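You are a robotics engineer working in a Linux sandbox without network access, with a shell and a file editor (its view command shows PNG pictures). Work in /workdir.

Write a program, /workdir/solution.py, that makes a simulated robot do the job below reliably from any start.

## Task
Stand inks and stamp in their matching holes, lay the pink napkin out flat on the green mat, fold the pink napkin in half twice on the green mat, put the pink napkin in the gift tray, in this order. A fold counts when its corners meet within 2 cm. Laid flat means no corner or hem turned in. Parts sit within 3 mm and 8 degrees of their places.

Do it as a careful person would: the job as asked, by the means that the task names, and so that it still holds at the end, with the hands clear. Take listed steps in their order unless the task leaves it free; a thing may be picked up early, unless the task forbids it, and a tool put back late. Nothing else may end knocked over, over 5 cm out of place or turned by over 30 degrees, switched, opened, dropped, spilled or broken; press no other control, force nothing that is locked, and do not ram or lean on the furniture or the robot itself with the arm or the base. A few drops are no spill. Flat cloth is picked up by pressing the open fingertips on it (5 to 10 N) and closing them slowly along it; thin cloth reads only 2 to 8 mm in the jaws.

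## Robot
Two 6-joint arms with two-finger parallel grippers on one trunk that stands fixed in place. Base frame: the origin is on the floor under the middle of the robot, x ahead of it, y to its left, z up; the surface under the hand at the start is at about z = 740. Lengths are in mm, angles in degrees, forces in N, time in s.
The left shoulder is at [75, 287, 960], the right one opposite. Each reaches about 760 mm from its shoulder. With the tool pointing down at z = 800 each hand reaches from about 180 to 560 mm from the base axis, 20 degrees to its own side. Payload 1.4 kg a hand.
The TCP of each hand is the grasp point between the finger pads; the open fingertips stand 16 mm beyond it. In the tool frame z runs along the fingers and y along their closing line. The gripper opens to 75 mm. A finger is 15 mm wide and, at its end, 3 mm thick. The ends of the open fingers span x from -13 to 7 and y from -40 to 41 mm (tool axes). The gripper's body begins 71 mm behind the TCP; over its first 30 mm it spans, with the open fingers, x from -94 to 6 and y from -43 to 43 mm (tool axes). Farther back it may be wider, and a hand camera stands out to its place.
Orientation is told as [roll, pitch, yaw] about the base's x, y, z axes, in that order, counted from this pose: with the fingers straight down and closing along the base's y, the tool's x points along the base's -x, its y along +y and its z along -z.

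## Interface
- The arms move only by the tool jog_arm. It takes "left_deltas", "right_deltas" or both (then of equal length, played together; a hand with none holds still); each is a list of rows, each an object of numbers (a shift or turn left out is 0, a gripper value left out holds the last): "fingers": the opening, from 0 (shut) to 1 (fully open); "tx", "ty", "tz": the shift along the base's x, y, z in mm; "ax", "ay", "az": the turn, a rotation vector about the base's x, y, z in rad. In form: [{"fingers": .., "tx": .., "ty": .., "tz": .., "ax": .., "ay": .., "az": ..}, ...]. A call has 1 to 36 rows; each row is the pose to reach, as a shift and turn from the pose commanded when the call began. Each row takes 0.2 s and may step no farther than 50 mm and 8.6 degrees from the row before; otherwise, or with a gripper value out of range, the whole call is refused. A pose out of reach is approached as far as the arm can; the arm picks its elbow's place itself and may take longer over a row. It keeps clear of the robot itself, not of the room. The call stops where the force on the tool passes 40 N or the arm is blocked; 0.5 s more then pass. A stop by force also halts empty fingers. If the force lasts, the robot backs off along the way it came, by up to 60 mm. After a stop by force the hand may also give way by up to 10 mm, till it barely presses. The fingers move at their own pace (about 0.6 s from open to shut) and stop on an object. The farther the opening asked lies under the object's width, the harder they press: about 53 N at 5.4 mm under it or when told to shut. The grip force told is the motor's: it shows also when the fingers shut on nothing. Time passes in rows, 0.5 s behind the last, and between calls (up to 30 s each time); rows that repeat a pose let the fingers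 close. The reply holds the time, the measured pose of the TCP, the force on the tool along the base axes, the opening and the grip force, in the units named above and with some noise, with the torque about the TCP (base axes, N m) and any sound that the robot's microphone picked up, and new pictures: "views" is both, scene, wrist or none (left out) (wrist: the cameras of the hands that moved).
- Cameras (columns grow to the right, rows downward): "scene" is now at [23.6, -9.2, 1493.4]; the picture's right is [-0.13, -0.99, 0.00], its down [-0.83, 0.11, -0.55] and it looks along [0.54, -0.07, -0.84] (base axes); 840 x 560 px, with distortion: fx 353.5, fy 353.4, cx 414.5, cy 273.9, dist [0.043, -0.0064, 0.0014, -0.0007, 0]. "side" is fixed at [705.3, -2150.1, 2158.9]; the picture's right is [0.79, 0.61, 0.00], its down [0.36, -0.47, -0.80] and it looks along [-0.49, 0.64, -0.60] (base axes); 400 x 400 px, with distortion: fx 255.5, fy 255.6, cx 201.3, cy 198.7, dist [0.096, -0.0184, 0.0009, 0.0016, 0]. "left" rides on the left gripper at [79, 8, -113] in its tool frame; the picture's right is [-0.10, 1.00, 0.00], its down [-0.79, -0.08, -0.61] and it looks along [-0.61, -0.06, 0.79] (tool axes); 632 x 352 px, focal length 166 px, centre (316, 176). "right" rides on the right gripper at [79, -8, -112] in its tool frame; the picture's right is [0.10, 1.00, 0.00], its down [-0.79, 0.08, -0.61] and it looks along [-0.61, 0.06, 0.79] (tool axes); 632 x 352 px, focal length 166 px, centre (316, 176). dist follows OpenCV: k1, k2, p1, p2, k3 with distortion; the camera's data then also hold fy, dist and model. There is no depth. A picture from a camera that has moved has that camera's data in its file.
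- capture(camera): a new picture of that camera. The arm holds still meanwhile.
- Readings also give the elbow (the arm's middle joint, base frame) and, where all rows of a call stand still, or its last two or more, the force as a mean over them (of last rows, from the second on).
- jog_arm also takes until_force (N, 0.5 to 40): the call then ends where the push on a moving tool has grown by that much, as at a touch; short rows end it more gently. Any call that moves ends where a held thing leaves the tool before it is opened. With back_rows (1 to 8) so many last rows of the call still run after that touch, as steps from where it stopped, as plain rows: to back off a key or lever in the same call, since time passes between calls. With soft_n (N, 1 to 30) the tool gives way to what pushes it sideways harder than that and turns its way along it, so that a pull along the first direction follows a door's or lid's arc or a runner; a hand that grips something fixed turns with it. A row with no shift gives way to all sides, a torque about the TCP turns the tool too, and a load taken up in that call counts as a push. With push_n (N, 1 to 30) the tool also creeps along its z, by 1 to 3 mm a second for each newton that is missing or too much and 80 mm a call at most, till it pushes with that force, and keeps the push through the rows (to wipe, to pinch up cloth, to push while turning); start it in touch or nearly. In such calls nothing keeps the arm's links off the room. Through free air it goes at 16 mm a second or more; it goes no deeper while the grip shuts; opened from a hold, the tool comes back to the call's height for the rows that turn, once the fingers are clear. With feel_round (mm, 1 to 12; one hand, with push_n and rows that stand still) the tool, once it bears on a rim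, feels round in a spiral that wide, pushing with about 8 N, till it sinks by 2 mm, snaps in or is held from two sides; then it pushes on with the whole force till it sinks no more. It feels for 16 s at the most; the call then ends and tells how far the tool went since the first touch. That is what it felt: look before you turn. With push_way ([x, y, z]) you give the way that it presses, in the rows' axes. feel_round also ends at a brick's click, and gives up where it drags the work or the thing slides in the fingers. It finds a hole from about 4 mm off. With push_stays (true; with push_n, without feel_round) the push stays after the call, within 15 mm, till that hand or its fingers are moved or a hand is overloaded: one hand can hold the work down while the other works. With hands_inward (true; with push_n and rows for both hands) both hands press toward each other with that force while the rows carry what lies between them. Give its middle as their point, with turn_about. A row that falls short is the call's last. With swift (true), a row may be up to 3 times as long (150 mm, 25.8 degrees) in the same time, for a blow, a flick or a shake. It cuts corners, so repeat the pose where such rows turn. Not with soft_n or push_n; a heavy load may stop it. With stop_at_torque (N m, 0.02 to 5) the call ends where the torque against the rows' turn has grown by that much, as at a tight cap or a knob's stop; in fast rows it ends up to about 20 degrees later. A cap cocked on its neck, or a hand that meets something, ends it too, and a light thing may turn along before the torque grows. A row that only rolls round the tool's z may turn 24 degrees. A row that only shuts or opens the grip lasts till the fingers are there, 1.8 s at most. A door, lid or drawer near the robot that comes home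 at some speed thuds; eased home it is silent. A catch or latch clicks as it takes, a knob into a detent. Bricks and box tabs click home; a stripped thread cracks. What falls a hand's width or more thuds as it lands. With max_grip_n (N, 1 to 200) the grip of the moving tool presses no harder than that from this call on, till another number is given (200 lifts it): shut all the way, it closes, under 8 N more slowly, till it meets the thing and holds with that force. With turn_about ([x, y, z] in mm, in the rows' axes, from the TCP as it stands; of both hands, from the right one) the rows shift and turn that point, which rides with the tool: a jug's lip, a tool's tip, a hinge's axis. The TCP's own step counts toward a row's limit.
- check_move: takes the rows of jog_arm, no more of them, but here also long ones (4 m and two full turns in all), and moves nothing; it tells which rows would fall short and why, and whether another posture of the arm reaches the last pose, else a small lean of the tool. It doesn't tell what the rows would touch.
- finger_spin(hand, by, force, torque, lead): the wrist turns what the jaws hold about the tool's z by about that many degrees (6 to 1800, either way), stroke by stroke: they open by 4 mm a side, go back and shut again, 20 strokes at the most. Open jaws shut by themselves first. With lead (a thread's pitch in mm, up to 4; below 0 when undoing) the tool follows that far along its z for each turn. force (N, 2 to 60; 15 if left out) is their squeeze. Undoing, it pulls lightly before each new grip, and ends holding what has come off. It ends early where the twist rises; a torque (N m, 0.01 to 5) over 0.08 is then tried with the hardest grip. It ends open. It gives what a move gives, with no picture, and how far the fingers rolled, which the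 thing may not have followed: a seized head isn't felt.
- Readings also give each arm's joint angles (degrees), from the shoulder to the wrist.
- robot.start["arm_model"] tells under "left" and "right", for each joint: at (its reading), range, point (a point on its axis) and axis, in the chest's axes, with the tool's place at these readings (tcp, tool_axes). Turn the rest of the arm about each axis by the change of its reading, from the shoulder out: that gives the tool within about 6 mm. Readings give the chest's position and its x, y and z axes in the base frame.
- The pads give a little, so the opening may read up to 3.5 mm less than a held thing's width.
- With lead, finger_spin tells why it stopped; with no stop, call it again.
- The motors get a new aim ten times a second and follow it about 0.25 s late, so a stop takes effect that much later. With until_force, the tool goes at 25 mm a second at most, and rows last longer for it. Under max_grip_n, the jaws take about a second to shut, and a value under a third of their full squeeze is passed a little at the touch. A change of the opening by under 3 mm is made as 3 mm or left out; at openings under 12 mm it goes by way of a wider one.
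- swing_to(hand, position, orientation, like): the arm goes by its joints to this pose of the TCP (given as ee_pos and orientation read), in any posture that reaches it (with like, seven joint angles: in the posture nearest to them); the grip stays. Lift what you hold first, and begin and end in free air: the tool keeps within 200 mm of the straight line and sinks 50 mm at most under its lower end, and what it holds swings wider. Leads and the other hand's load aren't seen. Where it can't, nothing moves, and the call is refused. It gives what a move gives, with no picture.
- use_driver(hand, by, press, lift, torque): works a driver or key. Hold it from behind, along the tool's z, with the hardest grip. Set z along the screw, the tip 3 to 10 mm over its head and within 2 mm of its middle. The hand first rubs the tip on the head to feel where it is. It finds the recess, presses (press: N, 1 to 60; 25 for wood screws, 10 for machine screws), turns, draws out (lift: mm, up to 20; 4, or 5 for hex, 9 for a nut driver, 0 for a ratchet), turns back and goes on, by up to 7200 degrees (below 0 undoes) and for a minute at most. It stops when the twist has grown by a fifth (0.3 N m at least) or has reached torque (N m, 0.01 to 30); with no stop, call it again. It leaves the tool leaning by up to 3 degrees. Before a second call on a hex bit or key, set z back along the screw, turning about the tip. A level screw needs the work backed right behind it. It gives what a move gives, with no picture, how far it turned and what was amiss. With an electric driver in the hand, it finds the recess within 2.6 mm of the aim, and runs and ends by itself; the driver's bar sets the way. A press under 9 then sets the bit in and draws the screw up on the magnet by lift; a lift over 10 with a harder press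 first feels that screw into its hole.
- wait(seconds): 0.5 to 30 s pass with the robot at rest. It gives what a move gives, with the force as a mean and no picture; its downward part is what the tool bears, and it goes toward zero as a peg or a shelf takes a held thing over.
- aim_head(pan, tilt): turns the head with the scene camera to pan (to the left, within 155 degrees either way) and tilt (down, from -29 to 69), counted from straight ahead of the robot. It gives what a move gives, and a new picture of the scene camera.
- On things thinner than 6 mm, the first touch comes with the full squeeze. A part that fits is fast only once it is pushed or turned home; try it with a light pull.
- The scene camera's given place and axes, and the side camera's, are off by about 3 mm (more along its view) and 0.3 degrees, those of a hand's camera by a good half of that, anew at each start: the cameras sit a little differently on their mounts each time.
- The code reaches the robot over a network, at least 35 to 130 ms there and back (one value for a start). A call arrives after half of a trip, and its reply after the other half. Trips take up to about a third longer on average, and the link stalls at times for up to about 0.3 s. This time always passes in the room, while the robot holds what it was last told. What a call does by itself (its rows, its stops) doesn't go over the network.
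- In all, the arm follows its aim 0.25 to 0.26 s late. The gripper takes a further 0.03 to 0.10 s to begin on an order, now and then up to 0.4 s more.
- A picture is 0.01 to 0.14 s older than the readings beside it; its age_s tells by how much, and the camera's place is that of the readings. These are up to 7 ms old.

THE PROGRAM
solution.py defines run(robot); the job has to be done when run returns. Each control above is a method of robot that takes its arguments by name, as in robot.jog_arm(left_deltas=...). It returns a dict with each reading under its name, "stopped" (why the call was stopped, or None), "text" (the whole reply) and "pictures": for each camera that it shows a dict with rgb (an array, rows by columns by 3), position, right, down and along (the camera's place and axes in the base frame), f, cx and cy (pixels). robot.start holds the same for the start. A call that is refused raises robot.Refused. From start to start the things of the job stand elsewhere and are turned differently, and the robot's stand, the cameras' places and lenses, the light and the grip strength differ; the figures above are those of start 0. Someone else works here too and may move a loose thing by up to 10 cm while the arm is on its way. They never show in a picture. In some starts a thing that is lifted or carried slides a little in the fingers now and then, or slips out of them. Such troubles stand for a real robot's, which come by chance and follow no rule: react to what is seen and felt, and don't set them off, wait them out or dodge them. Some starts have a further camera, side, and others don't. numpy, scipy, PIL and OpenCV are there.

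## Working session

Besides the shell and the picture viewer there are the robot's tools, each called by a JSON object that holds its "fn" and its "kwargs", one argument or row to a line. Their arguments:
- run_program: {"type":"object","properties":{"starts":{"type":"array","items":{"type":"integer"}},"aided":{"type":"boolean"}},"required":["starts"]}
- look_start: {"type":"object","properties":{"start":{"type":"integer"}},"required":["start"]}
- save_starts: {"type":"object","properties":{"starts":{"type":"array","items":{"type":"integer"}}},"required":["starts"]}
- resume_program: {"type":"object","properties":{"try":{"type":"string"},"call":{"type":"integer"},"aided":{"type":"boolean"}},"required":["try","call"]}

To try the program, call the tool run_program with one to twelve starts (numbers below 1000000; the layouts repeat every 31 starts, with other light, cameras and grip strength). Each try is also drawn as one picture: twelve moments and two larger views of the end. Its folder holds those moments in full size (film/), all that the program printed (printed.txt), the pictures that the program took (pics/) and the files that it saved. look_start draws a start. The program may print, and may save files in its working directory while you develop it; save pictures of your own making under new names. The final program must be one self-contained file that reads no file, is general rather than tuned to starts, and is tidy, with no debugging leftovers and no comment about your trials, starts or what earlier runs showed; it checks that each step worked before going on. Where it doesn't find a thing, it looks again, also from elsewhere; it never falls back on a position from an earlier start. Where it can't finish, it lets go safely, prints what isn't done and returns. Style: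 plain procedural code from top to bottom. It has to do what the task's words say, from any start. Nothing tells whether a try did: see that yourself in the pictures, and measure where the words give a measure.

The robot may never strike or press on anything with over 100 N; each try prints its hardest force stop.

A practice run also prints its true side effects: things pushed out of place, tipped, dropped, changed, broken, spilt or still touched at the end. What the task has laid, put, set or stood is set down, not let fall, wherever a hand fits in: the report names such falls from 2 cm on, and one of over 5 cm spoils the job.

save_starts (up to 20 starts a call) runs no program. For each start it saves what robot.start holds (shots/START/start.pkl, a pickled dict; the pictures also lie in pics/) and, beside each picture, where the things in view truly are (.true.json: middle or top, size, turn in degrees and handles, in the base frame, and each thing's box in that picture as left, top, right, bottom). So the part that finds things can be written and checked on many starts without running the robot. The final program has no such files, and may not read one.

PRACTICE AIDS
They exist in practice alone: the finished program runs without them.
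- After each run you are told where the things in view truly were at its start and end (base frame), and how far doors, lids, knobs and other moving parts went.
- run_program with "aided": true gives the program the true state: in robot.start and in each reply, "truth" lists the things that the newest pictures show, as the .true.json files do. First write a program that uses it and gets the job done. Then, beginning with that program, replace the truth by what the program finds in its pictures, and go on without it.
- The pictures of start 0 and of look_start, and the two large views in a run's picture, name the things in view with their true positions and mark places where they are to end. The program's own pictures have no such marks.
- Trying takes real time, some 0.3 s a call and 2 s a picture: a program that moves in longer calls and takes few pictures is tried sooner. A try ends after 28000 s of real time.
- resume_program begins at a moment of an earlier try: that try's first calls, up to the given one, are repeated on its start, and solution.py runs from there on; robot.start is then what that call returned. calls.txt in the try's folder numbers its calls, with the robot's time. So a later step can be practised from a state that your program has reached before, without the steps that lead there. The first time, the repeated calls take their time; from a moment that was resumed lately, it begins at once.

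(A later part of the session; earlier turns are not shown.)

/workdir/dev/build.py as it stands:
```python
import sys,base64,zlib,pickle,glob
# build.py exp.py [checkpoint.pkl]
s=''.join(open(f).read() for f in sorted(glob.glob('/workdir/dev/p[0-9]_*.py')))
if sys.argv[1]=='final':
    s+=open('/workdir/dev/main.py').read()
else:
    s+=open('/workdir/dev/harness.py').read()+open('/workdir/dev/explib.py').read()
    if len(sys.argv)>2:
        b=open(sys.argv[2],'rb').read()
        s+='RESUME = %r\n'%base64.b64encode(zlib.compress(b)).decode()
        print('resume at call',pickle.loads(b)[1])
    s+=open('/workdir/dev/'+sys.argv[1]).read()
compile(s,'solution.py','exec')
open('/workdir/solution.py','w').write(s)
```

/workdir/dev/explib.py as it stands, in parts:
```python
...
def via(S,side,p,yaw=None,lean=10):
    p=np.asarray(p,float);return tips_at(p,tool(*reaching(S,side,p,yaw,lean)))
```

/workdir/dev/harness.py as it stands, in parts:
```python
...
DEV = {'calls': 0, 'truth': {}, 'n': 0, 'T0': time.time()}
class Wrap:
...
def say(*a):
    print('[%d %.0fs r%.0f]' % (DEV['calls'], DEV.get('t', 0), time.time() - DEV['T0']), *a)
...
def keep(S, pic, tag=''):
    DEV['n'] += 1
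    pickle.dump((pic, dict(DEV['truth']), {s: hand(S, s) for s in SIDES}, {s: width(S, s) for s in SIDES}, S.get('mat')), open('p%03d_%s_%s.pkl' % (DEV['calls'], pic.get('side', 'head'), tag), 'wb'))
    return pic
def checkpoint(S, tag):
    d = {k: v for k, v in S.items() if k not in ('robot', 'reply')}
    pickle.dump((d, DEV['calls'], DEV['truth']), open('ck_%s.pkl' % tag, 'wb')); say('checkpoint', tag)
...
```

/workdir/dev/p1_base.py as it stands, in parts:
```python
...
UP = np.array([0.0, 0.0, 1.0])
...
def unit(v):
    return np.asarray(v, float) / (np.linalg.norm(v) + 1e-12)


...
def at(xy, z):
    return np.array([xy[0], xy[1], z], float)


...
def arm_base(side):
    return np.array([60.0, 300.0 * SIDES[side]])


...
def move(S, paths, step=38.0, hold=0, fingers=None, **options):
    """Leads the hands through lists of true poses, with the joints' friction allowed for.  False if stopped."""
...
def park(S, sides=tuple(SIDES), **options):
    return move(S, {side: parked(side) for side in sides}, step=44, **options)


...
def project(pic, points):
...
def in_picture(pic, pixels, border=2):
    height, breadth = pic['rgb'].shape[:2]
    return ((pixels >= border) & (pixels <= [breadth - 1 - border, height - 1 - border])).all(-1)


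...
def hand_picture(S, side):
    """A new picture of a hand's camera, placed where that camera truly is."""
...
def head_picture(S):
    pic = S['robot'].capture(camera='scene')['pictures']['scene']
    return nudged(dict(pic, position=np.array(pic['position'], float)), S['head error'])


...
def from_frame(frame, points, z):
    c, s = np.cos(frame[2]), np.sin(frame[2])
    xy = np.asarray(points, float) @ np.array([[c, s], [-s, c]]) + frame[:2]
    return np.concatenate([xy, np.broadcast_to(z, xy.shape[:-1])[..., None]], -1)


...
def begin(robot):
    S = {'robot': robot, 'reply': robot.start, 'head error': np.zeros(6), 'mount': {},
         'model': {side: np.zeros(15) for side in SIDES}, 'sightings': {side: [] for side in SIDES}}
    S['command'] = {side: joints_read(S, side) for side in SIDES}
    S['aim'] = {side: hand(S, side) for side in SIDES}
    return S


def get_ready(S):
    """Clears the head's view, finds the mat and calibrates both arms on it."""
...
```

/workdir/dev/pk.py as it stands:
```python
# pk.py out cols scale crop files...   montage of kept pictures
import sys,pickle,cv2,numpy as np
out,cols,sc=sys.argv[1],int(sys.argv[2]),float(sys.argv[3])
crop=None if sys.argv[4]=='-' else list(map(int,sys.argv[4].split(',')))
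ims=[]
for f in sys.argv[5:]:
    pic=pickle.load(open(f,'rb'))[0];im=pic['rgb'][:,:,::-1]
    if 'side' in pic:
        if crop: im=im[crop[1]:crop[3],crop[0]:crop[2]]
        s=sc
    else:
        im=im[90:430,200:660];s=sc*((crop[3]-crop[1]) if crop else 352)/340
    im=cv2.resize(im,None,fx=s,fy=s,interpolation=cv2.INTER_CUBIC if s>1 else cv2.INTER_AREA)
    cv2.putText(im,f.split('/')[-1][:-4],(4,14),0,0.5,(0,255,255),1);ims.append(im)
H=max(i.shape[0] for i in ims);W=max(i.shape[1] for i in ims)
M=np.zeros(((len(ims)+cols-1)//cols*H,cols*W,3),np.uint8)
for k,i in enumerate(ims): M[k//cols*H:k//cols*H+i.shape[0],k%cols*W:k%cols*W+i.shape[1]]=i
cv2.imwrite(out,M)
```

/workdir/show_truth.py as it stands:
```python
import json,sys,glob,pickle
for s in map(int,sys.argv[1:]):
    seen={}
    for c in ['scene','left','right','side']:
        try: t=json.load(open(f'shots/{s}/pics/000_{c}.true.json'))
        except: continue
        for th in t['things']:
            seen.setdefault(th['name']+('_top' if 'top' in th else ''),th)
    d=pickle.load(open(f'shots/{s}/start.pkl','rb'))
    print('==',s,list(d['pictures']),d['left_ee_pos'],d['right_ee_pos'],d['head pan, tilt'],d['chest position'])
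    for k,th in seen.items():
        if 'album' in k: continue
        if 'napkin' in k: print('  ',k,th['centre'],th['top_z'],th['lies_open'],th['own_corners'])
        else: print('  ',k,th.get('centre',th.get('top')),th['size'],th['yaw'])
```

```bash
cd /workdir && cat dev/exp4.py dev/exp5.py dev/exp6.py; python3 show_truth.py 0 2 7; cat shots/2/pics/000_scene.true.json | python3 -c "import json,sys; d=json.load(sys.stdin); print({k:v for k,v in d.items() if k!='things'}); [print(t) for t in d['things']]"
```

```text
def run(robot):
    S=restore(robot)
    side='right'
    c=corners(S)[2];d=toward(78);g=c+34*d
    R,yaw,lean=orient(S,side,g,78)
    move(S,{side:tipat(g,900,R)})
    pinch(S,{side:(g,R)},42,z0=741)
    move(S,{side:tipat(g,770,R)},step=12);say(width(S,side))
    m=S['mat'][:2]
    move(S,{side:[tipat(g,850,R),tipat(g+[0,130],1020,tool(20,45)),tipat(m+[90,-60],1200,tool(20,70))]},step=35,hold=3);say(width(S,side))
    keep(S,hand_picture(S,side));keep(S,head_picture(S));naplog('high')
    checkpoint(S,'high')
    move(S,{'left':(np.array([330,160,1020.]),tool(-55,30))},hold=1)
    keep(S,hand_picture(S,'left'));naplog('high')
    park(S,['left'])
    move(S,{side:[tipat(m+[110,110],1200,tool(40,70)),tipat(m+[100,100],1130,tool(40,60)),tipat(m+[-60,-100],850,tool(40,30)),tipat(m+[-150,-210],760,tool(40,20))]},step=30,hold=1)
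    keep(S,hand_picture(S,side));keep(S,head_picture(S));naplog('laid')
    checkpoint(S,'laid')
def run(robot):
    S=restore(robot)
    m=S['mat'][:2]
    side='left'
    C=corners(S);c=C[3];d=unit(C[2]-c)
    g=c+unit(C[2]-c)*30+unit(C[1]-c)*0
    R,yaw,lean=orient(S,side,g,heading(d))
    say(yaw,lean)
    move(S,{side:[tipat(g+[0,100],950,R),tipat(g,830,R)]},fingers={side:40},hold=1)
    keep(S,hand_picture(S,side))
    pinch(S,{side:(g,R)},40,z0=746)
    keep(S,hand_picture(S,side))
    move(S,{side:tipat(g,780,R)},step=12);say(width(S,side))
    keep(S,hand_picture(S,side));naplog('l')
    c0=m+[0,-30]
    def both(x,z,half,lean): return {s:tipat(c0+[x,SIDES[s]*half],z,tool(0,lean)) for s in SIDES}
    def path(L,**k): return move(S,{s:[both(*a)[s] for a in L] for s in SIDES},**k)
    path([(-40,900,100,25),(60,1090,110,50)],step=30,hold=2)
    keep(S,head_picture(S));naplog('up')
    for half in (115,120,125,130,135):
        path([(60,1090,half,50)],hold=2);say(half,[(hand(S,s)[0]-at(c0,0),S['reply'][s+'_force'],width(S,s)) for s in SIDES])
    keep(S,head_picture(S));naplog('taut')
    checkpoint(S,'taut')
    path([(170,1090,130,55),(170,1040,130,50),(130,1000,130,45),(-100,790,130,20),(-135,752,130,15)],step=30,hold=2)
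    keep(S,head_picture(S));naplog('down')
    path([(-135,745,130,15)],hold=1)
    grip(S,{s:40 for s in SIDES})
    path([(-135,800,130,15)],step=20)
    for s in SIDES: keep(S,hand_picture(S,s))
    park(S);keep(S,head_picture(S));naplog('flat');checkpoint(S,'flat')
def run(robot):
    S=restore(robot)
    m=S['mat'][:2]
    def probe():
        p,R=parked('right')
        for d in (25,-25):
            move(S,{'right':(p+[d,d,-d],R)},hold=4);say(leads(S)['right'],miss(S,'right'))
    probe()
    side='right'
    S['command'][side]=joints_read(S,side)
    S['reply']=S['robot'].swing_to(hand=side,like=list(S['reply'][side+'_joint angles']),position=list(S['reply'][side+'_ee_pos']),orientation=list(S['reply'][side+'_orientation']))
    S['aim'][side]=hand(S,side);say(leads(S));probe()
    C=corners(S)
    T={}
    for s,c in (('left',C[0]),('right',C[1])):
        g=c+[-18,-SIDES[s]*34]
        T[s]=(g,tool(0,15));say(margin(S,s,at(g,760),T[s][1]))
        T[s]=(g,via(S,s,at(g,780),0)[1])
    move(S,{s:tipat(g,860,R) for s,(g,R) in T.items()},fingers={s:40 for s in T},hold=2)
    todo=dict(T)
    for k in range(3):
        pinch(S,todo,40,z0=743)
        move(S,{s:tipat(g,775,R) for s,(g,R) in todo.items()},step=12);say([width(S,s) for s in SIDES])
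        todo={s:(g+[-4,-4*SIDES[s]],R) for s,(g,R) in todo.items() if width(S,s)<0.6}
        if not todo: break
    c0=m+[0,-55]
    def path(L,**k): return move(S,{s:[via(S,s,at(c0+[x,SIDES[s]*h],z),0,15) for x,z,h in L] for s in SIDES},**k)
    path([(40,860,112),(-50,960,114),(-130,1050,114),(-170,1060,114)],step=35,hold=2)
    keep(S,head_picture(S));naplog('up')
    path([(-170,1020,114),(-130,990,114),(-20,890,114),(80,790,114),(135,752,114)],step=30,hold=2)
    naplog('down')
    path([(135,745,114)],hold=1)
    grip(S,{s:40 for s in SIDES})
    move(S,{s:(S['aim'][s][0]+[-10,0,50],S['aim'][s][1]) for s in SIDES},step=20)
    for s in SIDES: keep(S,hand_picture(S,s))
    park(S);keep(S,head_picture(S));naplog('flat');checkpoint(S,'flat')
== 0 ['scene', 'right', 'left', 'side'] [264.2, 77.7, 1008.9] [324.3, -284.6, 956.2] [-7.5, 56.8] [-0.2, -0.1, 960.1]
   gift tray [485.0, 254.0, 754.0] [210.0, 280.0, 26.0] 125.0
   blue ink bottle [426.0, -380.0, 769.0] [26.0, 26.0, 58.0] -170.0
   red ink bottle [383.0, -316.0, 769.0] [26.0, 26.0, 58.0] 7.0
   yellow ink bottle [519.0, -343.0, 769.0] [26.0, 26.0, 58.0] 130.0
   green ink bottle [367.0, -524.0, 769.0] [26.0, 26.0, 58.0] 126.0
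   snowflake stamp [317.0, -191.0, 767.0] [30.0, 30.0, 54.0] -138.0
   pink napkin [664.0, -273.0, 758.0] 799.0 0.24 [[612.0, -191.0, 744.0], [620.0, -289.0, 741.0], [736.0, -416.0, 741.0], [676.0, -217.0, 756.0]]
   green mat_top [525.0, -50.0, 742.0] [420.0, 380.0] -90.0
   gift tray_top [459.0, 236.0, 745.0] [202.0, 210.0] 125.0
   ribbed drying rest [535.0, -565.0, 746.0] [82.0, 250.0, 12.0] -90.0
== 2 ['scene', 'right', 'left', 'side'] [271.5, 23.6, 984.1] [337.4, -246.5, 1020.2] [-6.9, 62.0] [0.1, -0.0, 960.1]
   gift tray [388.0, 220.0, 754.0] [210.0, 280.0, 26.0] -149.0
   blue ink bottle [219.0, -226.0, 769.0] [26.0, 26.0, 58.0] 35.0
   red ink bottle [311.0, -356.0, 769.0] [26.0, 26.0, 58.0] 108.0
   yellow ink bottle [404.0, -383.0, 769.0] [26.0, 26.0, 58.0] -34.0
   green ink bottle [259.0, -396.0, 769.0] [26.0, 26.0, 58.0] 0.0
   snowflake stamp [424.0, -454.0, 767.0] [30.0, 30.0, 54.0] 18.0
   pink napkin [561.0, -326.0, 756.0] 792.0 0.32 [[530.0, -233.0, 744.0], [513.0, -313.0, 741.0], [552.0, -492.0, 741.0], [644.0, -270.0, 741.0]]
   green mat_top [425.0, -100.0, 742.0] [420.0, 380.0] -90.0
   gift tray_top [405.0, 194.0, 746.0] [202.0, 210.0] -149.0
== 7 ['scene', 'right', 'left', 'side'] [271.8, 33.7, 958.3] [331.0, -214.4, 956.5] [-12.2, 62.1] [-0.1, 0.1, 959.9]
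   gift tray [400.0, 173.0, 755.0] [210.0, 280.0, 26.0] -148.0
   blue ink bottle [247.0, -486.0, 769.0] [26.0, 26.0, 58.0] 172.0
   red ink bottle [430.0, -325.0, 769.0] [26.0, 26.0, 58.0] -28.0
   yellow ink bottle [239.0, -354.0, 769.0] [26.0, 26.0, 58.0] -112.0
   green ink bottle [340.0, -326.0, 769.0] [26.0, 26.0, 58.0] -33.0
   snowflake stamp [443.0, -449.0, 767.0] [30.0, 30.0, 54.0] -119.0
   pink napkin [564.0, -265.0, 757.0] 803.0 0.28 [[543.0, -188.0, 743.0], [534.0, -283.0, 741.0], [627.0, -395.0, 741.0], [656.0, -207.0, 742.0]]
   green mat_top [425.0, -50.0, 742.0] [420.0, 380.0] -90.0
   gift tray_top [417.0, 147.0, 746.0] [202.0, 210.0] -148.0
   ribbed drying rest [435.0, -565.0, 746.0] [82.0, 250.0, 12.0] -90.0
{'time_s': 0.0}
{'name': 'gift tray', 'centre': [388.0, 220.0, 754.0], 'size': [210.0, 280.0, 26.0], 'yaw': -149.0, 'tilt': 1, 'foot_top_z': [740.0, 769.0], 'box': [226, 232, 370, 365]}
{'name': 'blue ink bottle', 'centre': [219.0, -226.0, 769.0], 'size': [26.0, 26.0, 58.0], 'yaw': 35.0, 'tilt': 0, 'foot_top_z': [740.0, 798.0], 'box': [494, 327, 511, 345]}
{'name': 'red ink bottle', 'centre': [311.0, -356.0, 769.0], 'size': [26.0, 26.0, 58.0], 'yaw': 108.0, 'tilt': 0, 'foot_top_z': [740.0, 798.0], 'box': [538, 282, 556, 301]}
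{'name': 'yellow ink bottle', 'centre': [404.0, -383.0, 769.0], 'size': [26.0, 26.0, 58.0], 'yaw': -34.0, 'tilt': 0, 'foot_top_z': [740.0, 798.0], 'box': [537, 247, 555, 267]}
{'name': 'green ink bottle', 'centre': [259.0, -396.0, 769.0], 'size': [26.0, 26.0, 58.0], 'yaw': 0.0, 'tilt': 0, 'foot_top_z': [740.0, 798.0], 'box': [561, 301, 582, 320]}
{'name': 'snowflake stamp', 'centre': [424.0, -454.0, 767.0], 'size': [30.0, 30.0, 54.0], 'yaw': 18.0, 'tilt': 0, 'foot_top_z': [740.0, 794.0], 'box': [561, 238, 580, 257]}
{'name': 'pink napkin', 'centre': [561.0, -326.0, 756.0], 'corners': [[645.0, -450.0, 741.0], [644.0, -270.0, 741.0], [476.0, -243.0, 754.0], [552.0, -492.0, 741.0]], 'top_z': 792.0, 'own_corners': [[530.0, -233.0, 744.0], [513.0, -313.0, 741.0], [552.0, -492.0, 741.0], [644.0, -270.0, 741.0]], 'lies_open': 0.32, 'box': [466, 183, 549, 243]}
{'name': 'green mat', 'top': [425.0, -100.0, 742.0], 'size': [420.0, 380.0], 'yaw': -90.0}
{'name': 'gift tray', 'top': [405.0, 194.0, 746.0], 'size': [202.0, 210.0], 'yaw': -149.0}
```

View /workdir/start0/pics/000_scene.png

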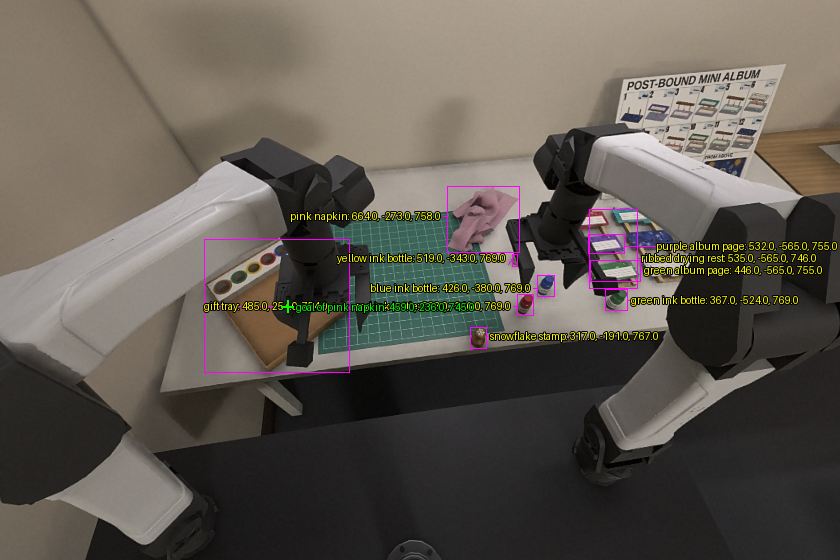

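```bash
cd /workdir && cat > dev/exp7.py <<'EOF'
def run(robot):
    robot=Wrap(robot)
    S=begin(robot)
    get_ready(S)
    say('ready',S['mat'])
    keep(S,head_picture(S),'start')
    checkpoint(S,'ready')
    T=DEV['truth']; off=S['mat'][:2]-T['green mat_top']['top'][:2]
    say('off',off)
    tc=np.array(T['gift tray']['centre'][:2])+off; ft=np.array(T['gift tray_top']['top'][:2])+off
    d=unit(tc-ft); row=np.array([-d[1],d[0]])
    for k,(a,z) in enumerate([(0,900),(-60,830),(0,815),(60,830)]):
        xy=tc+105*d+a*row
        xy=xy-15*unit(xy-arm_base('left'))
        if xy[1]>S['mat'][1]+450: xy[1]=S['mat'][1]+450
        move(S,{'left':via(S,'left',at(xy,z))},hold=2)
        keep(S,hand_picture(S,'left'),'tray')
    park(S,['left'])
    for name in ['blue ink bottle','red ink bottle','yellow ink bottle','green ink bottle','snowflake stamp']:
        xy=np.array(T[name]['centre'][:2])+off
        move(S,{'right':via(S,'right',at(xy,835))},hold=2)
        keep(S,hand_picture(S,'right'),name.split()[0])
    park(S)
EOF
python3 dev/build.py exp7.py
```

```text
(no output)
```

{"fn": "run_program", "kwargs": {
  "starts": [0,3,7,10],
  "aided": true
}}

```text
start 0: the program ran to its end; ended at 85 s after 49 calls; force stops 0; side effects: none; picture: runs/011_start0/film.png
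truly, at the start (base frame, mm): gift tray middle [485.0, 254.0, 754.0], turned 125.0 degrees; blue ink bottle middle [426.0, -380.0, 769.0], turned -170.0 degrees; red ink bottle middle [383.0, -316.0, 769.0], turned 7.0 degrees; yellow ink bottle middle [519.0, -343.0, 769.0], turned 130.0 degrees; green ink bottle middle [367.0, -524.0, 769.0], turned 126.0 degrees; snowflake stamp middle [317.0, -191.0, 767.0], turned -138.0 degrees; pink napkin middle [664.0, -273.0, 758.0], its own corners [[612.0, -191.0, 744.0], [620.0, -289.0, 741.0], [736.0, -416.0, 741.0], [676.0, -217.0, 756.0]], 24% lying open; green mat top [525.0, -50.0, 742.0], turned -90.0 degrees; gift tray top [459.0, 236.0, 745.0], turned 125.0 degrees; green album page middle [446.0, -565.0, 755.0], turned -87.0 degrees; purple album page middle [532.0, -565.0, 755.0], turned -88.0 degrees; ribbed drying rest middle [535.0, -565.0, 746.0], turned -90.0 degrees
truly, at the end (base frame, mm): gift tray middle [485.0, 254.0, 754.0], turned 125.0 degrees; blue ink bottle middle [426.0, -380.0, 769.0], turned -170.0 degrees; red ink bottle middle [383.0, -316.0, 769.0], turned 7.0 degrees; yellow ink bottle middle [519.0, -343.0, 769.0], turned 130.0 degrees; green ink bottle middle [367.0, -524.0, 769.0], turned 126.0 degrees; snowflake stamp middle [317.0, -191.0, 767.0], turned -138.0 degrees; pink napkin middle [664.0, -273.0, 758.0], its own corners [[612.0, -191.0, 744.0], [620.0, -289.0, 741.0], [736.0, -416.0, 741.0], [676.0, -217.0, 756.0]], 24% lying open; green mat top [525.0, -50.0, 742.0], turned -90.0 degrees; gift tray top [459.0, 236.0, 745.0], turned 125.0 degrees; green album page middle [446.0, -565.0, 755.0], turned -87.0 degrees
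[28 54s r41] ready [522.2 -48.5   0. ]
[29 54s r43] checkpoint ready
[29 54s r43] off [-2.8  1.5]

start 3: the program ran to its end; ended at 84 s after 49 calls; force stops 0; side effects: none; picture: runs/011_start3/film.png
truly, at the start (base frame, mm): gift tray middle [474.0, 189.0, 755.0], turned -77.0 degrees; blue ink bottle middle [432.0, -309.0, 769.0], turned -1.0 degrees; red ink bottle middle [343.0, -348.0, 769.0], turned -65.0 degrees; yellow ink bottle middle [521.0, -435.0, 769.0], turned 25.0 degrees; green ink bottle middle [272.0, -208.0, 769.0], turned -44.0 degrees; snowflake stamp middle [342.0, -461.0, 767.0], turned -3.0 degrees; pink napkin middle [615.0, -313.0, 757.0], its own corners [[602.0, -212.0, 744.0], [616.0, -328.0, 746.0], [668.0, -441.0, 741.0], [701.0, -274.0, 741.0]], 25% lying open; green mat top [475.0, -50.0, 742.0], turned -90.0 degrees; gift tray top [504.0, 196.0, 746.0], turned -77.0 degrees; green album page middle [396.0, -565.0, 755.0], turned -87.0 degrees; purple album page middle [482.0, -565.0, 755.0], turned -88.0 degrees
truly, at the end (base frame, mm): gift tray middle [474.0, 189.0, 755.0], turned -77.0 degrees; blue ink bottle middle [432.0, -309.0, 769.0], turned -1.0 degrees; red ink bottle middle [343.0, -348.0, 769.0], turned -65.0 degrees; yellow ink bottle middle [521.0, -435.0, 769.0], turned 25.0 degrees; green ink bottle middle [272.0, -208.0, 769.0], turned -44.0 degrees; snowflake stamp middle [342.0, -461.0, 767.0], turned -3.0 degrees; pink napkin middle [615.0, -313.0, 757.0], its own corners [[602.0, -212.0, 744.0], [616.0, -328.0, 746.0], [668.0, -441.0, 741.0], [701.0, -274.0, 741.0]], 25% lying open; green mat top [475.0, -50.0, 742.0], turned -90.0 degrees; gift tray top [504.0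, 196.0, 746.0], turned -77.0 degrees; green album page middle [396.0, -565.0, 755.0], turned -87.0 degrees
[28 53s r41] ready [476.3 -51.3   0. ]
[29 53s r43] checkpoint ready
[29 53s r43] off [ 1.3 -1.3]

start 7: the program ran to its end; ended at 82 s after 50 calls; force stops 0; side effects: none; picture: runs/011_start7/film.png
truly, at the start (base frame, mm): gift tray middle [400.0, 173.0, 755.0], turned -148.0 degrees; blue ink bottle middle [247.0, -486.0, 769.0], turned 172.0 degrees; red ink bottle middle [430.0, -325.0, 769.0], turned -28.0 degrees; yellow ink bottle middle [239.0, -354.0, 769.0], turned -112.0 degrees; green ink bottle middle [340.0, -326.0, 769.0], turned -33.0 degrees; snowflake stamp middle [443.0, -449.0, 767.0], turned -119.0 degrees; pink napkin middle [564.0, -265.0, 757.0], its own corners [[543.0, -188.0, 743.0], [534.0, -283.0, 741.0], [627.0, -395.0, 741.0], [656.0, -207.0, 742.0]], 28% lying open; green mat top [425.0, -50.0, 742.0], turned -90.0 degrees; gift tray top [417.0, 147.0, 746.0], turned -148.0 degrees; green album page middle [346.0, -565.0, 755.0], turned -87.0 degrees; purple album page middle [432.0, -565.0, 755.0], turned -88.0 degrees; ribbed drying rest middle [435.0, -565.0, 746.0], turned -90.0 degrees; red album page middle [518.0, -565.0, 755.0], turned -91.0 degrees
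truly, at the end (base frame, mm): gift tray middle [400.0, 173.0, 755.0], turned -148.0 degrees; blue ink bottle middle [247.0, -486.0, 769.0], turned 172.0 degrees; red ink bottle middle [430.0, -325.0, 769.0], turned -28.0 degrees; yellow ink bottle middle [239.0, -354.0, 769.0], turned -112.0 degrees; green ink bottle middle [340.0, -326.0, 769.0], turned -33.0 degrees; snowflake stamp middle [443.0, -449.0, 767.0], turned -119.0 degrees; pink napkin middle [564.0, -265.0, 757.0], its own corners [[543.0, -188.0, 743.0], [534.0, -283.0, 741.0], [627.0, -395.0, 741.0], [656.0, -207.0, 742.0]], 28% lying open; green mat top [425.0, -50.0, 742.0], turned -90.0 degrees; gift tray top [417.0, 147.0, 746.0], turned -148.0 degrees; green album page middle [346.0, -565.0, 755.0], turned -87.0 degrees; purple album page middle [432.0, -565.0, 755.0], turned -88.0 degrees
[28 53s r39] ready [428.4 -51.8  -0. ]
[29 53s r41] checkpoint ready
[29 53s r41] off [ 3.4 -1.8]
NOTE 43 ["right hand out of reach, approached as far as the arm can: row 6 (row 6: the arm would meet the robot's body; short by 12.0 mm and 1.0 degrees)"]

start 10: the program ran to its end; ended at 84 s after 49 calls; force stops 0; side effects: none; picture: runs/011_start10/film.png
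truly, at the start (base frame, mm): gift tray middle [503.0, 238.0, 754.0], turned 70.0 degrees; blue ink bottle middle [419.0, -313.0, 769.0], turned -172.0 degrees; red ink bottle middle [466.0, -386.0, 769.0], turned -72.0 degrees; yellow ink bottle middle [271.0, -216.0, 769.0], turned -107.0 degrees; green ink bottle middle [337.0, -344.0, 769.0], turned -88.0 degrees; snowflake stamp middle [257.0, -357.0, 767.0], turned -125.0 degrees; pink napkin middle [623.0, -256.0, 760.0], its own corners [[582.0, -176.0, 743.0], [571.0, -261.0, 741.0], [676.0, -394.0, 741.0], [639.0, -193.0, 749.0]], 28% lying open; green mat top [475.0, -50.0, 742.0], turned -90.0 degrees; gift tray top [474.0, 248.0, 745.0], turned 70.0 degrees; green album page middle [396.0, -565.0, 755.0], turned -87.0 degrees; white album page middle [396.0, -703.0, 755.0], turned -89.0 degrees; purple album page middle [482.0, -565.0, 755.0], turned -88.0 degrees; ribbed drying rest middle [485.0, -565.0, 746.0], turned -90.0 degrees; album front cover middle [486.0, -703.0, 756.0], turned -92.0 degrees; ribbed drying rest middle [485.0, -703.0, 746.0], turned -90.0 degrees; red album page middle [568.0, -565.0, 755.0], turned -91.0 degrees
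truly, at the end (base frame, mm): gift tray middle [503.0, 238.0, 754.0], turned 70.0 degrees; blue ink bottle middle [419.0, -313.0, 769.0], turned -172.0 degrees; red ink bottle middle [466.0, -386.0, 769.0], turned -72.0 degrees; yellow ink bottle middle [271.0, -216.0, 769.0], turned -107.0 degrees; green ink bottle middle [337.0, -344.0, 769.0], turned -88.0 degrees; snowflake stamp middle [257.0, -357.0, 767.0], turned -125.0 degrees; pink napkin middle [623.0, -256.0, 760.0], its own corners [[582.0, -176.0, 743.0], [571.0, -261.0, 741.0], [676.0, -394.0, 741.0], [639.0, -193.0, 749.0]], 28% lying open; green mat top [475.0, -50.0, 742.0], turned -90.0 degrees; gift tray top [474.0, 248.0, 745.0], turned 70.0 degrees; green album page middle [396.0, -565.0, 755.0], turned -87.0 degrees
[28 54s r41] ready [478.1 -49.3   0. ]
[29 54s r43] checkpoint ready
[29 54s r43] off [3.1 0.7]
```

```bash
cd /workdir; ls runs
```

```text
002_start2
003_start1
003_start13
004_start2
005_start2
006_start2
007_start2
008_start2
009_start2
010_start2
011_start0
011_start10
011_start3
011_start7
```

```bash
cd /workdir && ls runs/011_start0 && python3 dev/pk.py pics/a.png 2 1.2 - runs/011_start0/p*left_tray.pkl && python3 dev/pk.py pics/b.png 3 1.6 160,60,480,330 runs/011_start0/p*right*.pkl runs/011_start7/p*right_yellow.pkl
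```

```text
calls.txt
ck_ready.pkl
film
film.png
p029_head_start.pkl
p031_left_tray.pkl
p033_left_tray.pkl
p035_left_tray.pkl
p037_left_tray.pkl
p040_right_blue.pkl
p042_right_red.pkl
p044_right_yellow.pkl
p046_right_green.pkl
p048_right_snowflake.pkl
pics
printed.txt
solution.py
```

View /workdir/pics/a.png

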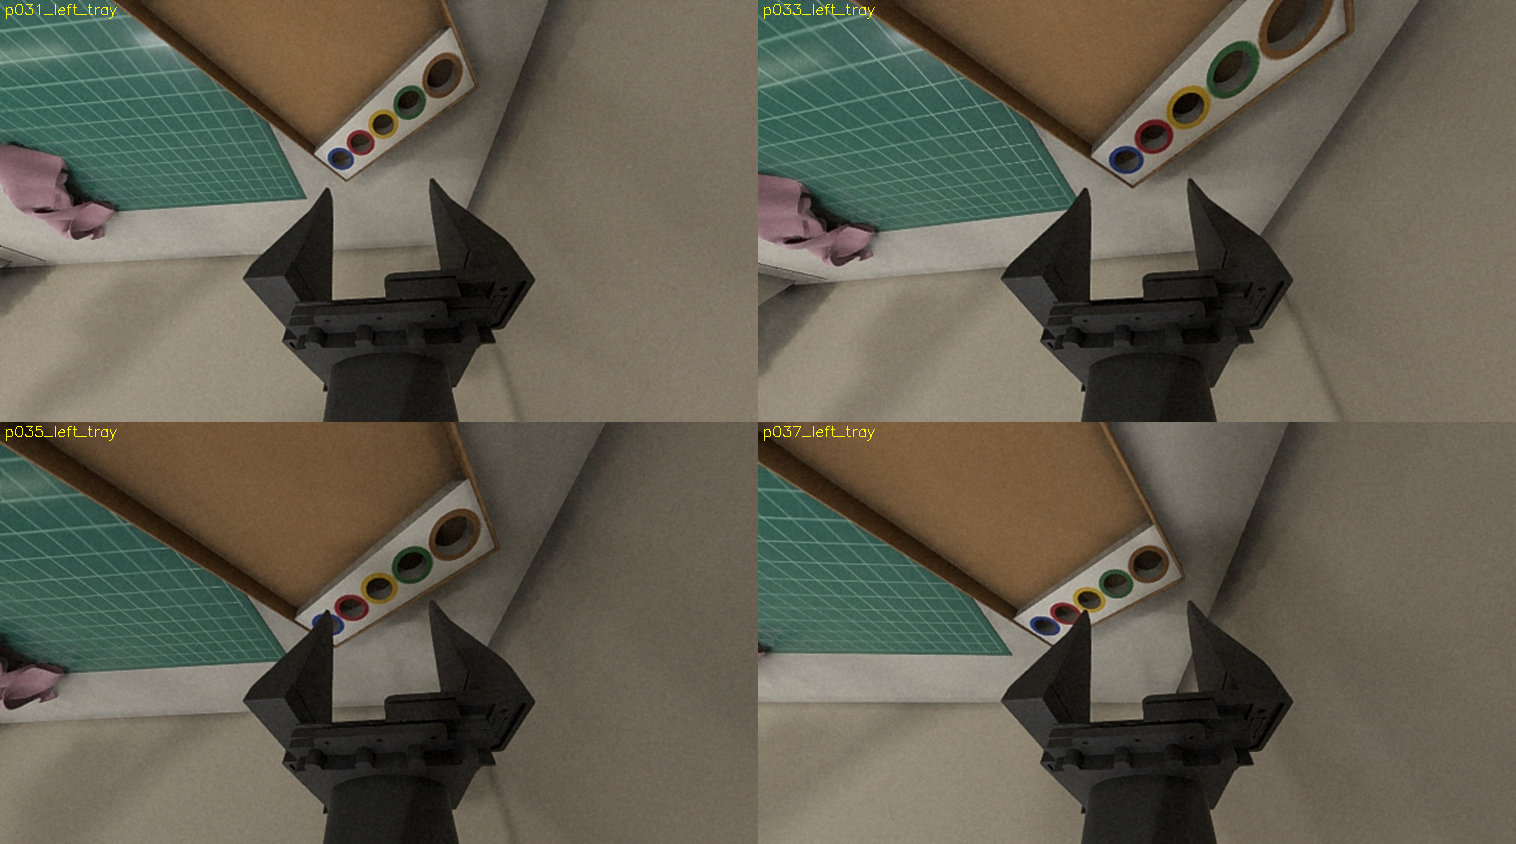

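View /workdir/pics/b.png

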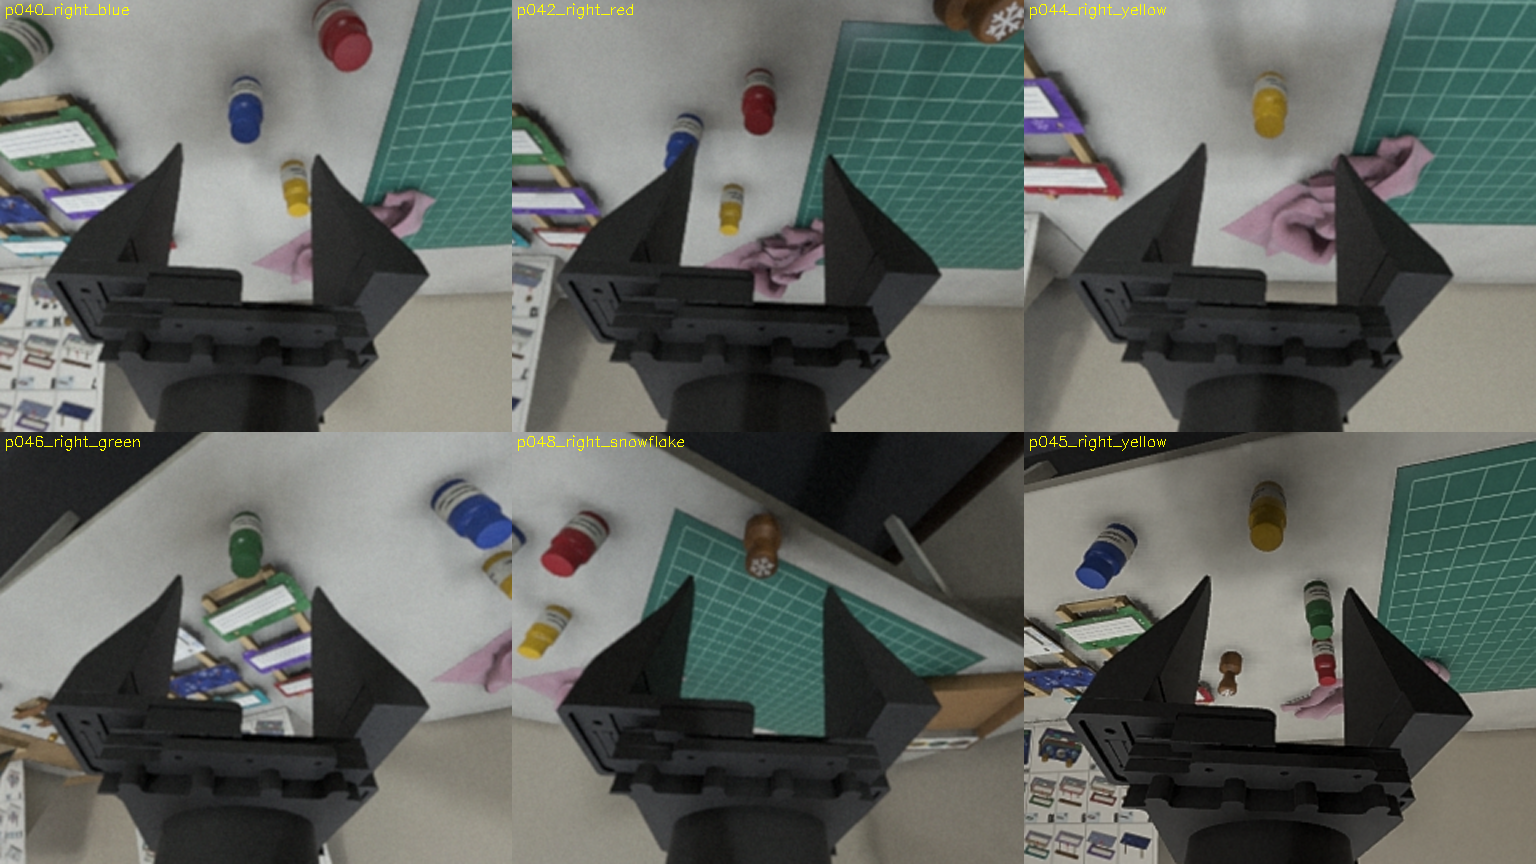

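```bash
cd /workdir && cat > dev/lib.py <<'EOF'
import glob,pickle,json,sys,time
exec(''.join(open(f).read() for f in sorted(glob.glob('/workdir/dev/p[0-9]_*.py'))))
np.set_printoptions(precision=1,suppress=True,linewidth=200)
def load(f): return pickle.load(open(f,'rb'))
def montage(out,ims,cols,names=None):
    H=max(i.shape[0] for i in ims);W=max(i.shape[1] for i in ims)
    M=np.zeros(((len(ims)+cols-1)//cols*H,cols*W,3),np.uint8)
    for k,i in enumerate(ims):
        i=np.ascontiguousarray(np.clip(i,0,255).astype(np.uint8))
        if i.ndim==2: i=np.dstack([i]*3)
        if names: cv2.putText(i,str(names[k]),(4,14),0,0.45,(255,255,0),1)
        M[k//cols*H:k//cols*H+i.shape[0],k%cols*W:k%cols*W+i.shape[1]]=i
    cv2.imwrite(out,M[:,:,::-1])
def ortho(pic,frame,u,v,z):
    U,V=np.meshgrid(u,v)
    uv=project(pic,from_frame(frame,np.stack([U,V],-1),z)).astype(np.float32)
    return cv2.remap(pic['rgb'],uv[...,0],uv[...,1],cv2.INTER_CUBIC)
EOF
cat > dev/t3.py <<'EOF'
exec(open('/workdir/dev/lib.py').read())
ims=[];names=[]
for s in (0,7):
  for f in sorted(glob.glob(f'runs/011_start{s}/p*left_tray.pkl'))[:3]+glob.glob(f'runs/011_start{s}/p*head*.pkl'):
    pic,T,H,W,mat=load(f)
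    off=mat[:2]-T['green mat_top']['top'][:2]
    fr=np.r_[np.array(T['gift tray']['centre'][:2])+off,np.radians(T['gift tray']['yaw'])]
    im=ortho(pic,fr,np.arange(-120,120,1/3),np.arange(-150,-70,1/3),766)
    for u in range(-120,120,10): cv2.line(im,((u+120)*3,0),((u+120)*3,12 if u%50==0 else 5),(0,255,255))
    for v in range(-150,-70,10): cv2.line(im,(0,(v+150)*3),(12 if v%50==0 else 5,(v+150)*3),(0,255,255))
    ims.append(im);names.append(f[9:-4])
montage('pics/a.png',ims,2,names)
EOF
python3 dev/t3.py
```

```text
(no output)
```

View /workdir/pics/a.png

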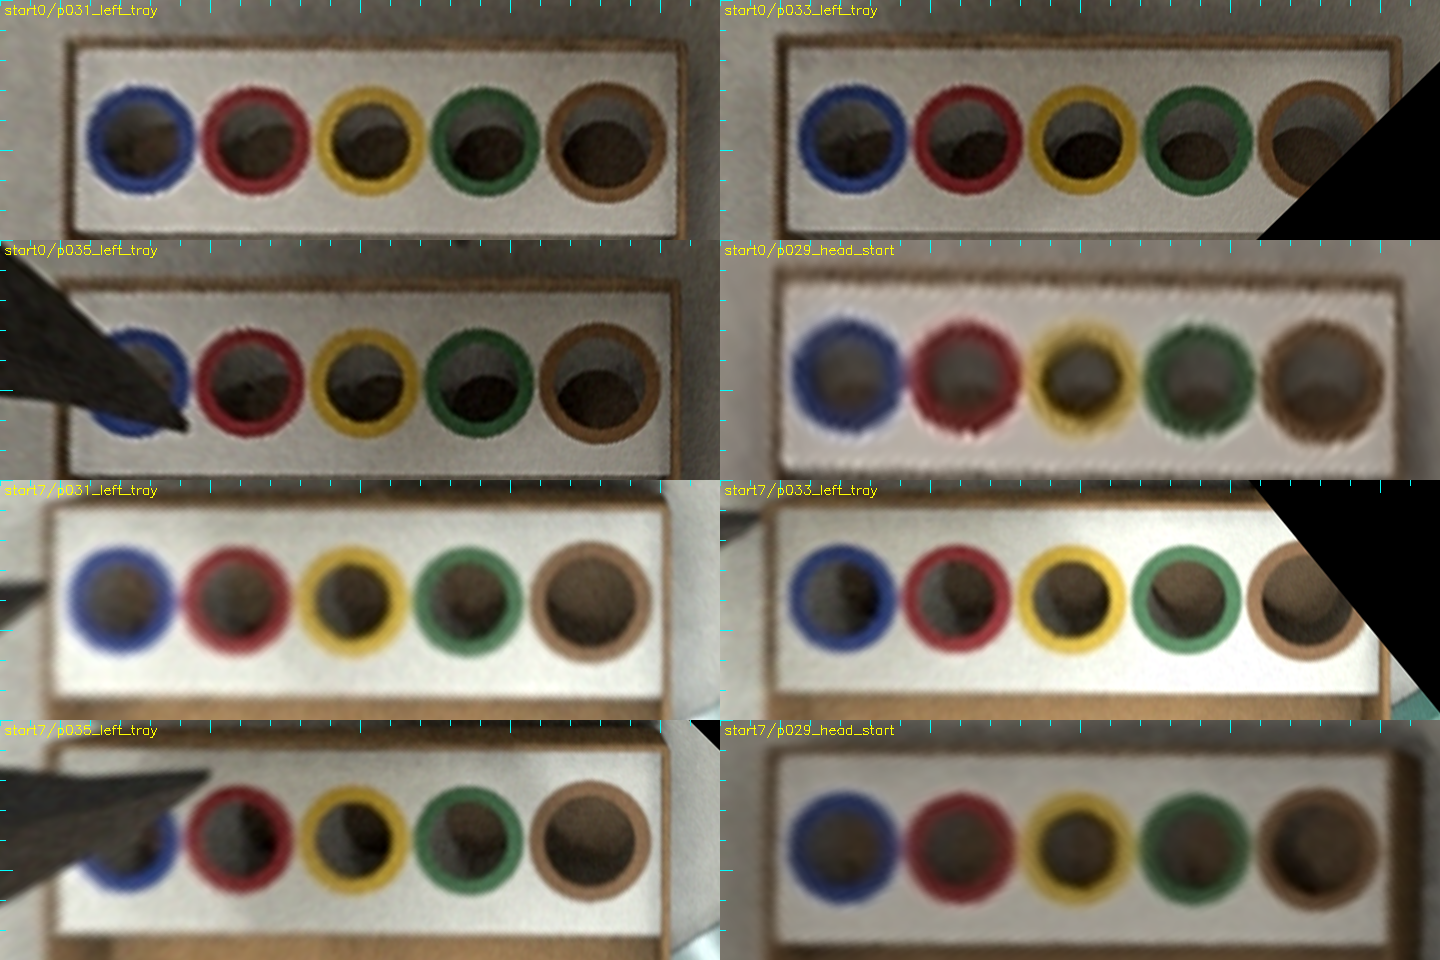

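```bash
cd /workdir && cat > dev/t4.py <<'EOF'
exec(open('/workdir/dev/lib.py').read())
N=['blue ink bottle','red ink bottle','yellow ink bottle','green ink bottle','snowflake stamp']
C=[]
for f in sorted(glob.glob(f'runs/011_start*/p*right*.pkl')):
    pic,T,H,W,mat=load(f)
    off=mat[:2]-T['green mat_top']['top'][:2]
    for n in N:
        if n not in T: continue
        xy=np.array(T[n]['centre'][:2])+off
        d=at(xy,770)-pic['position'];uv=project(pic,at(xy,770))
        el=np.degrees(np.arctan2(-d[2],np.linalg.norm(d[:2])))
        if not in_picture(pic,uv,20) or (uv[1]>150 and abs(uv[0]-316)<130): continue
        C.append((n,el,np.linalg.norm(d),f,xy,pic))
ims=[];names=[]
for grp,k in ((N[:4],6),(N[4:],6)):
  L=sorted([c for c in C if c[0] in grp],key=lambda c:c[1]+c[2]*0.2)[:k]
  for n,el,dist,f,xy,pic in L:
    w=unit(xy-pic['position'][:2]);lat=np.array([w[1],-w[0],0])
    U,Z=np.meshgrid(np.arange(-25,25,.2),np.arange(820,720,-.2))
    P=at(xy,0)+U[...,None]*lat+Z[...,None]*UP
    uv=project(pic,P).astype(np.float32)
    im=cv2.remap(pic['rgb'],uv[...,0],uv[...,1],cv2.INTER_CUBIC)
    for z in range(740,801,10): cv2.line(im,(0,(820-z)*5),(15,(820-z)*5),(0,255,255))
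    ims.append(im);names.append('%.0f deg %.0f'%(el,dist))
montage('pics/a.png',ims,6,names)
EOF
python3 dev/t4.py
```

```text
(no output)
```

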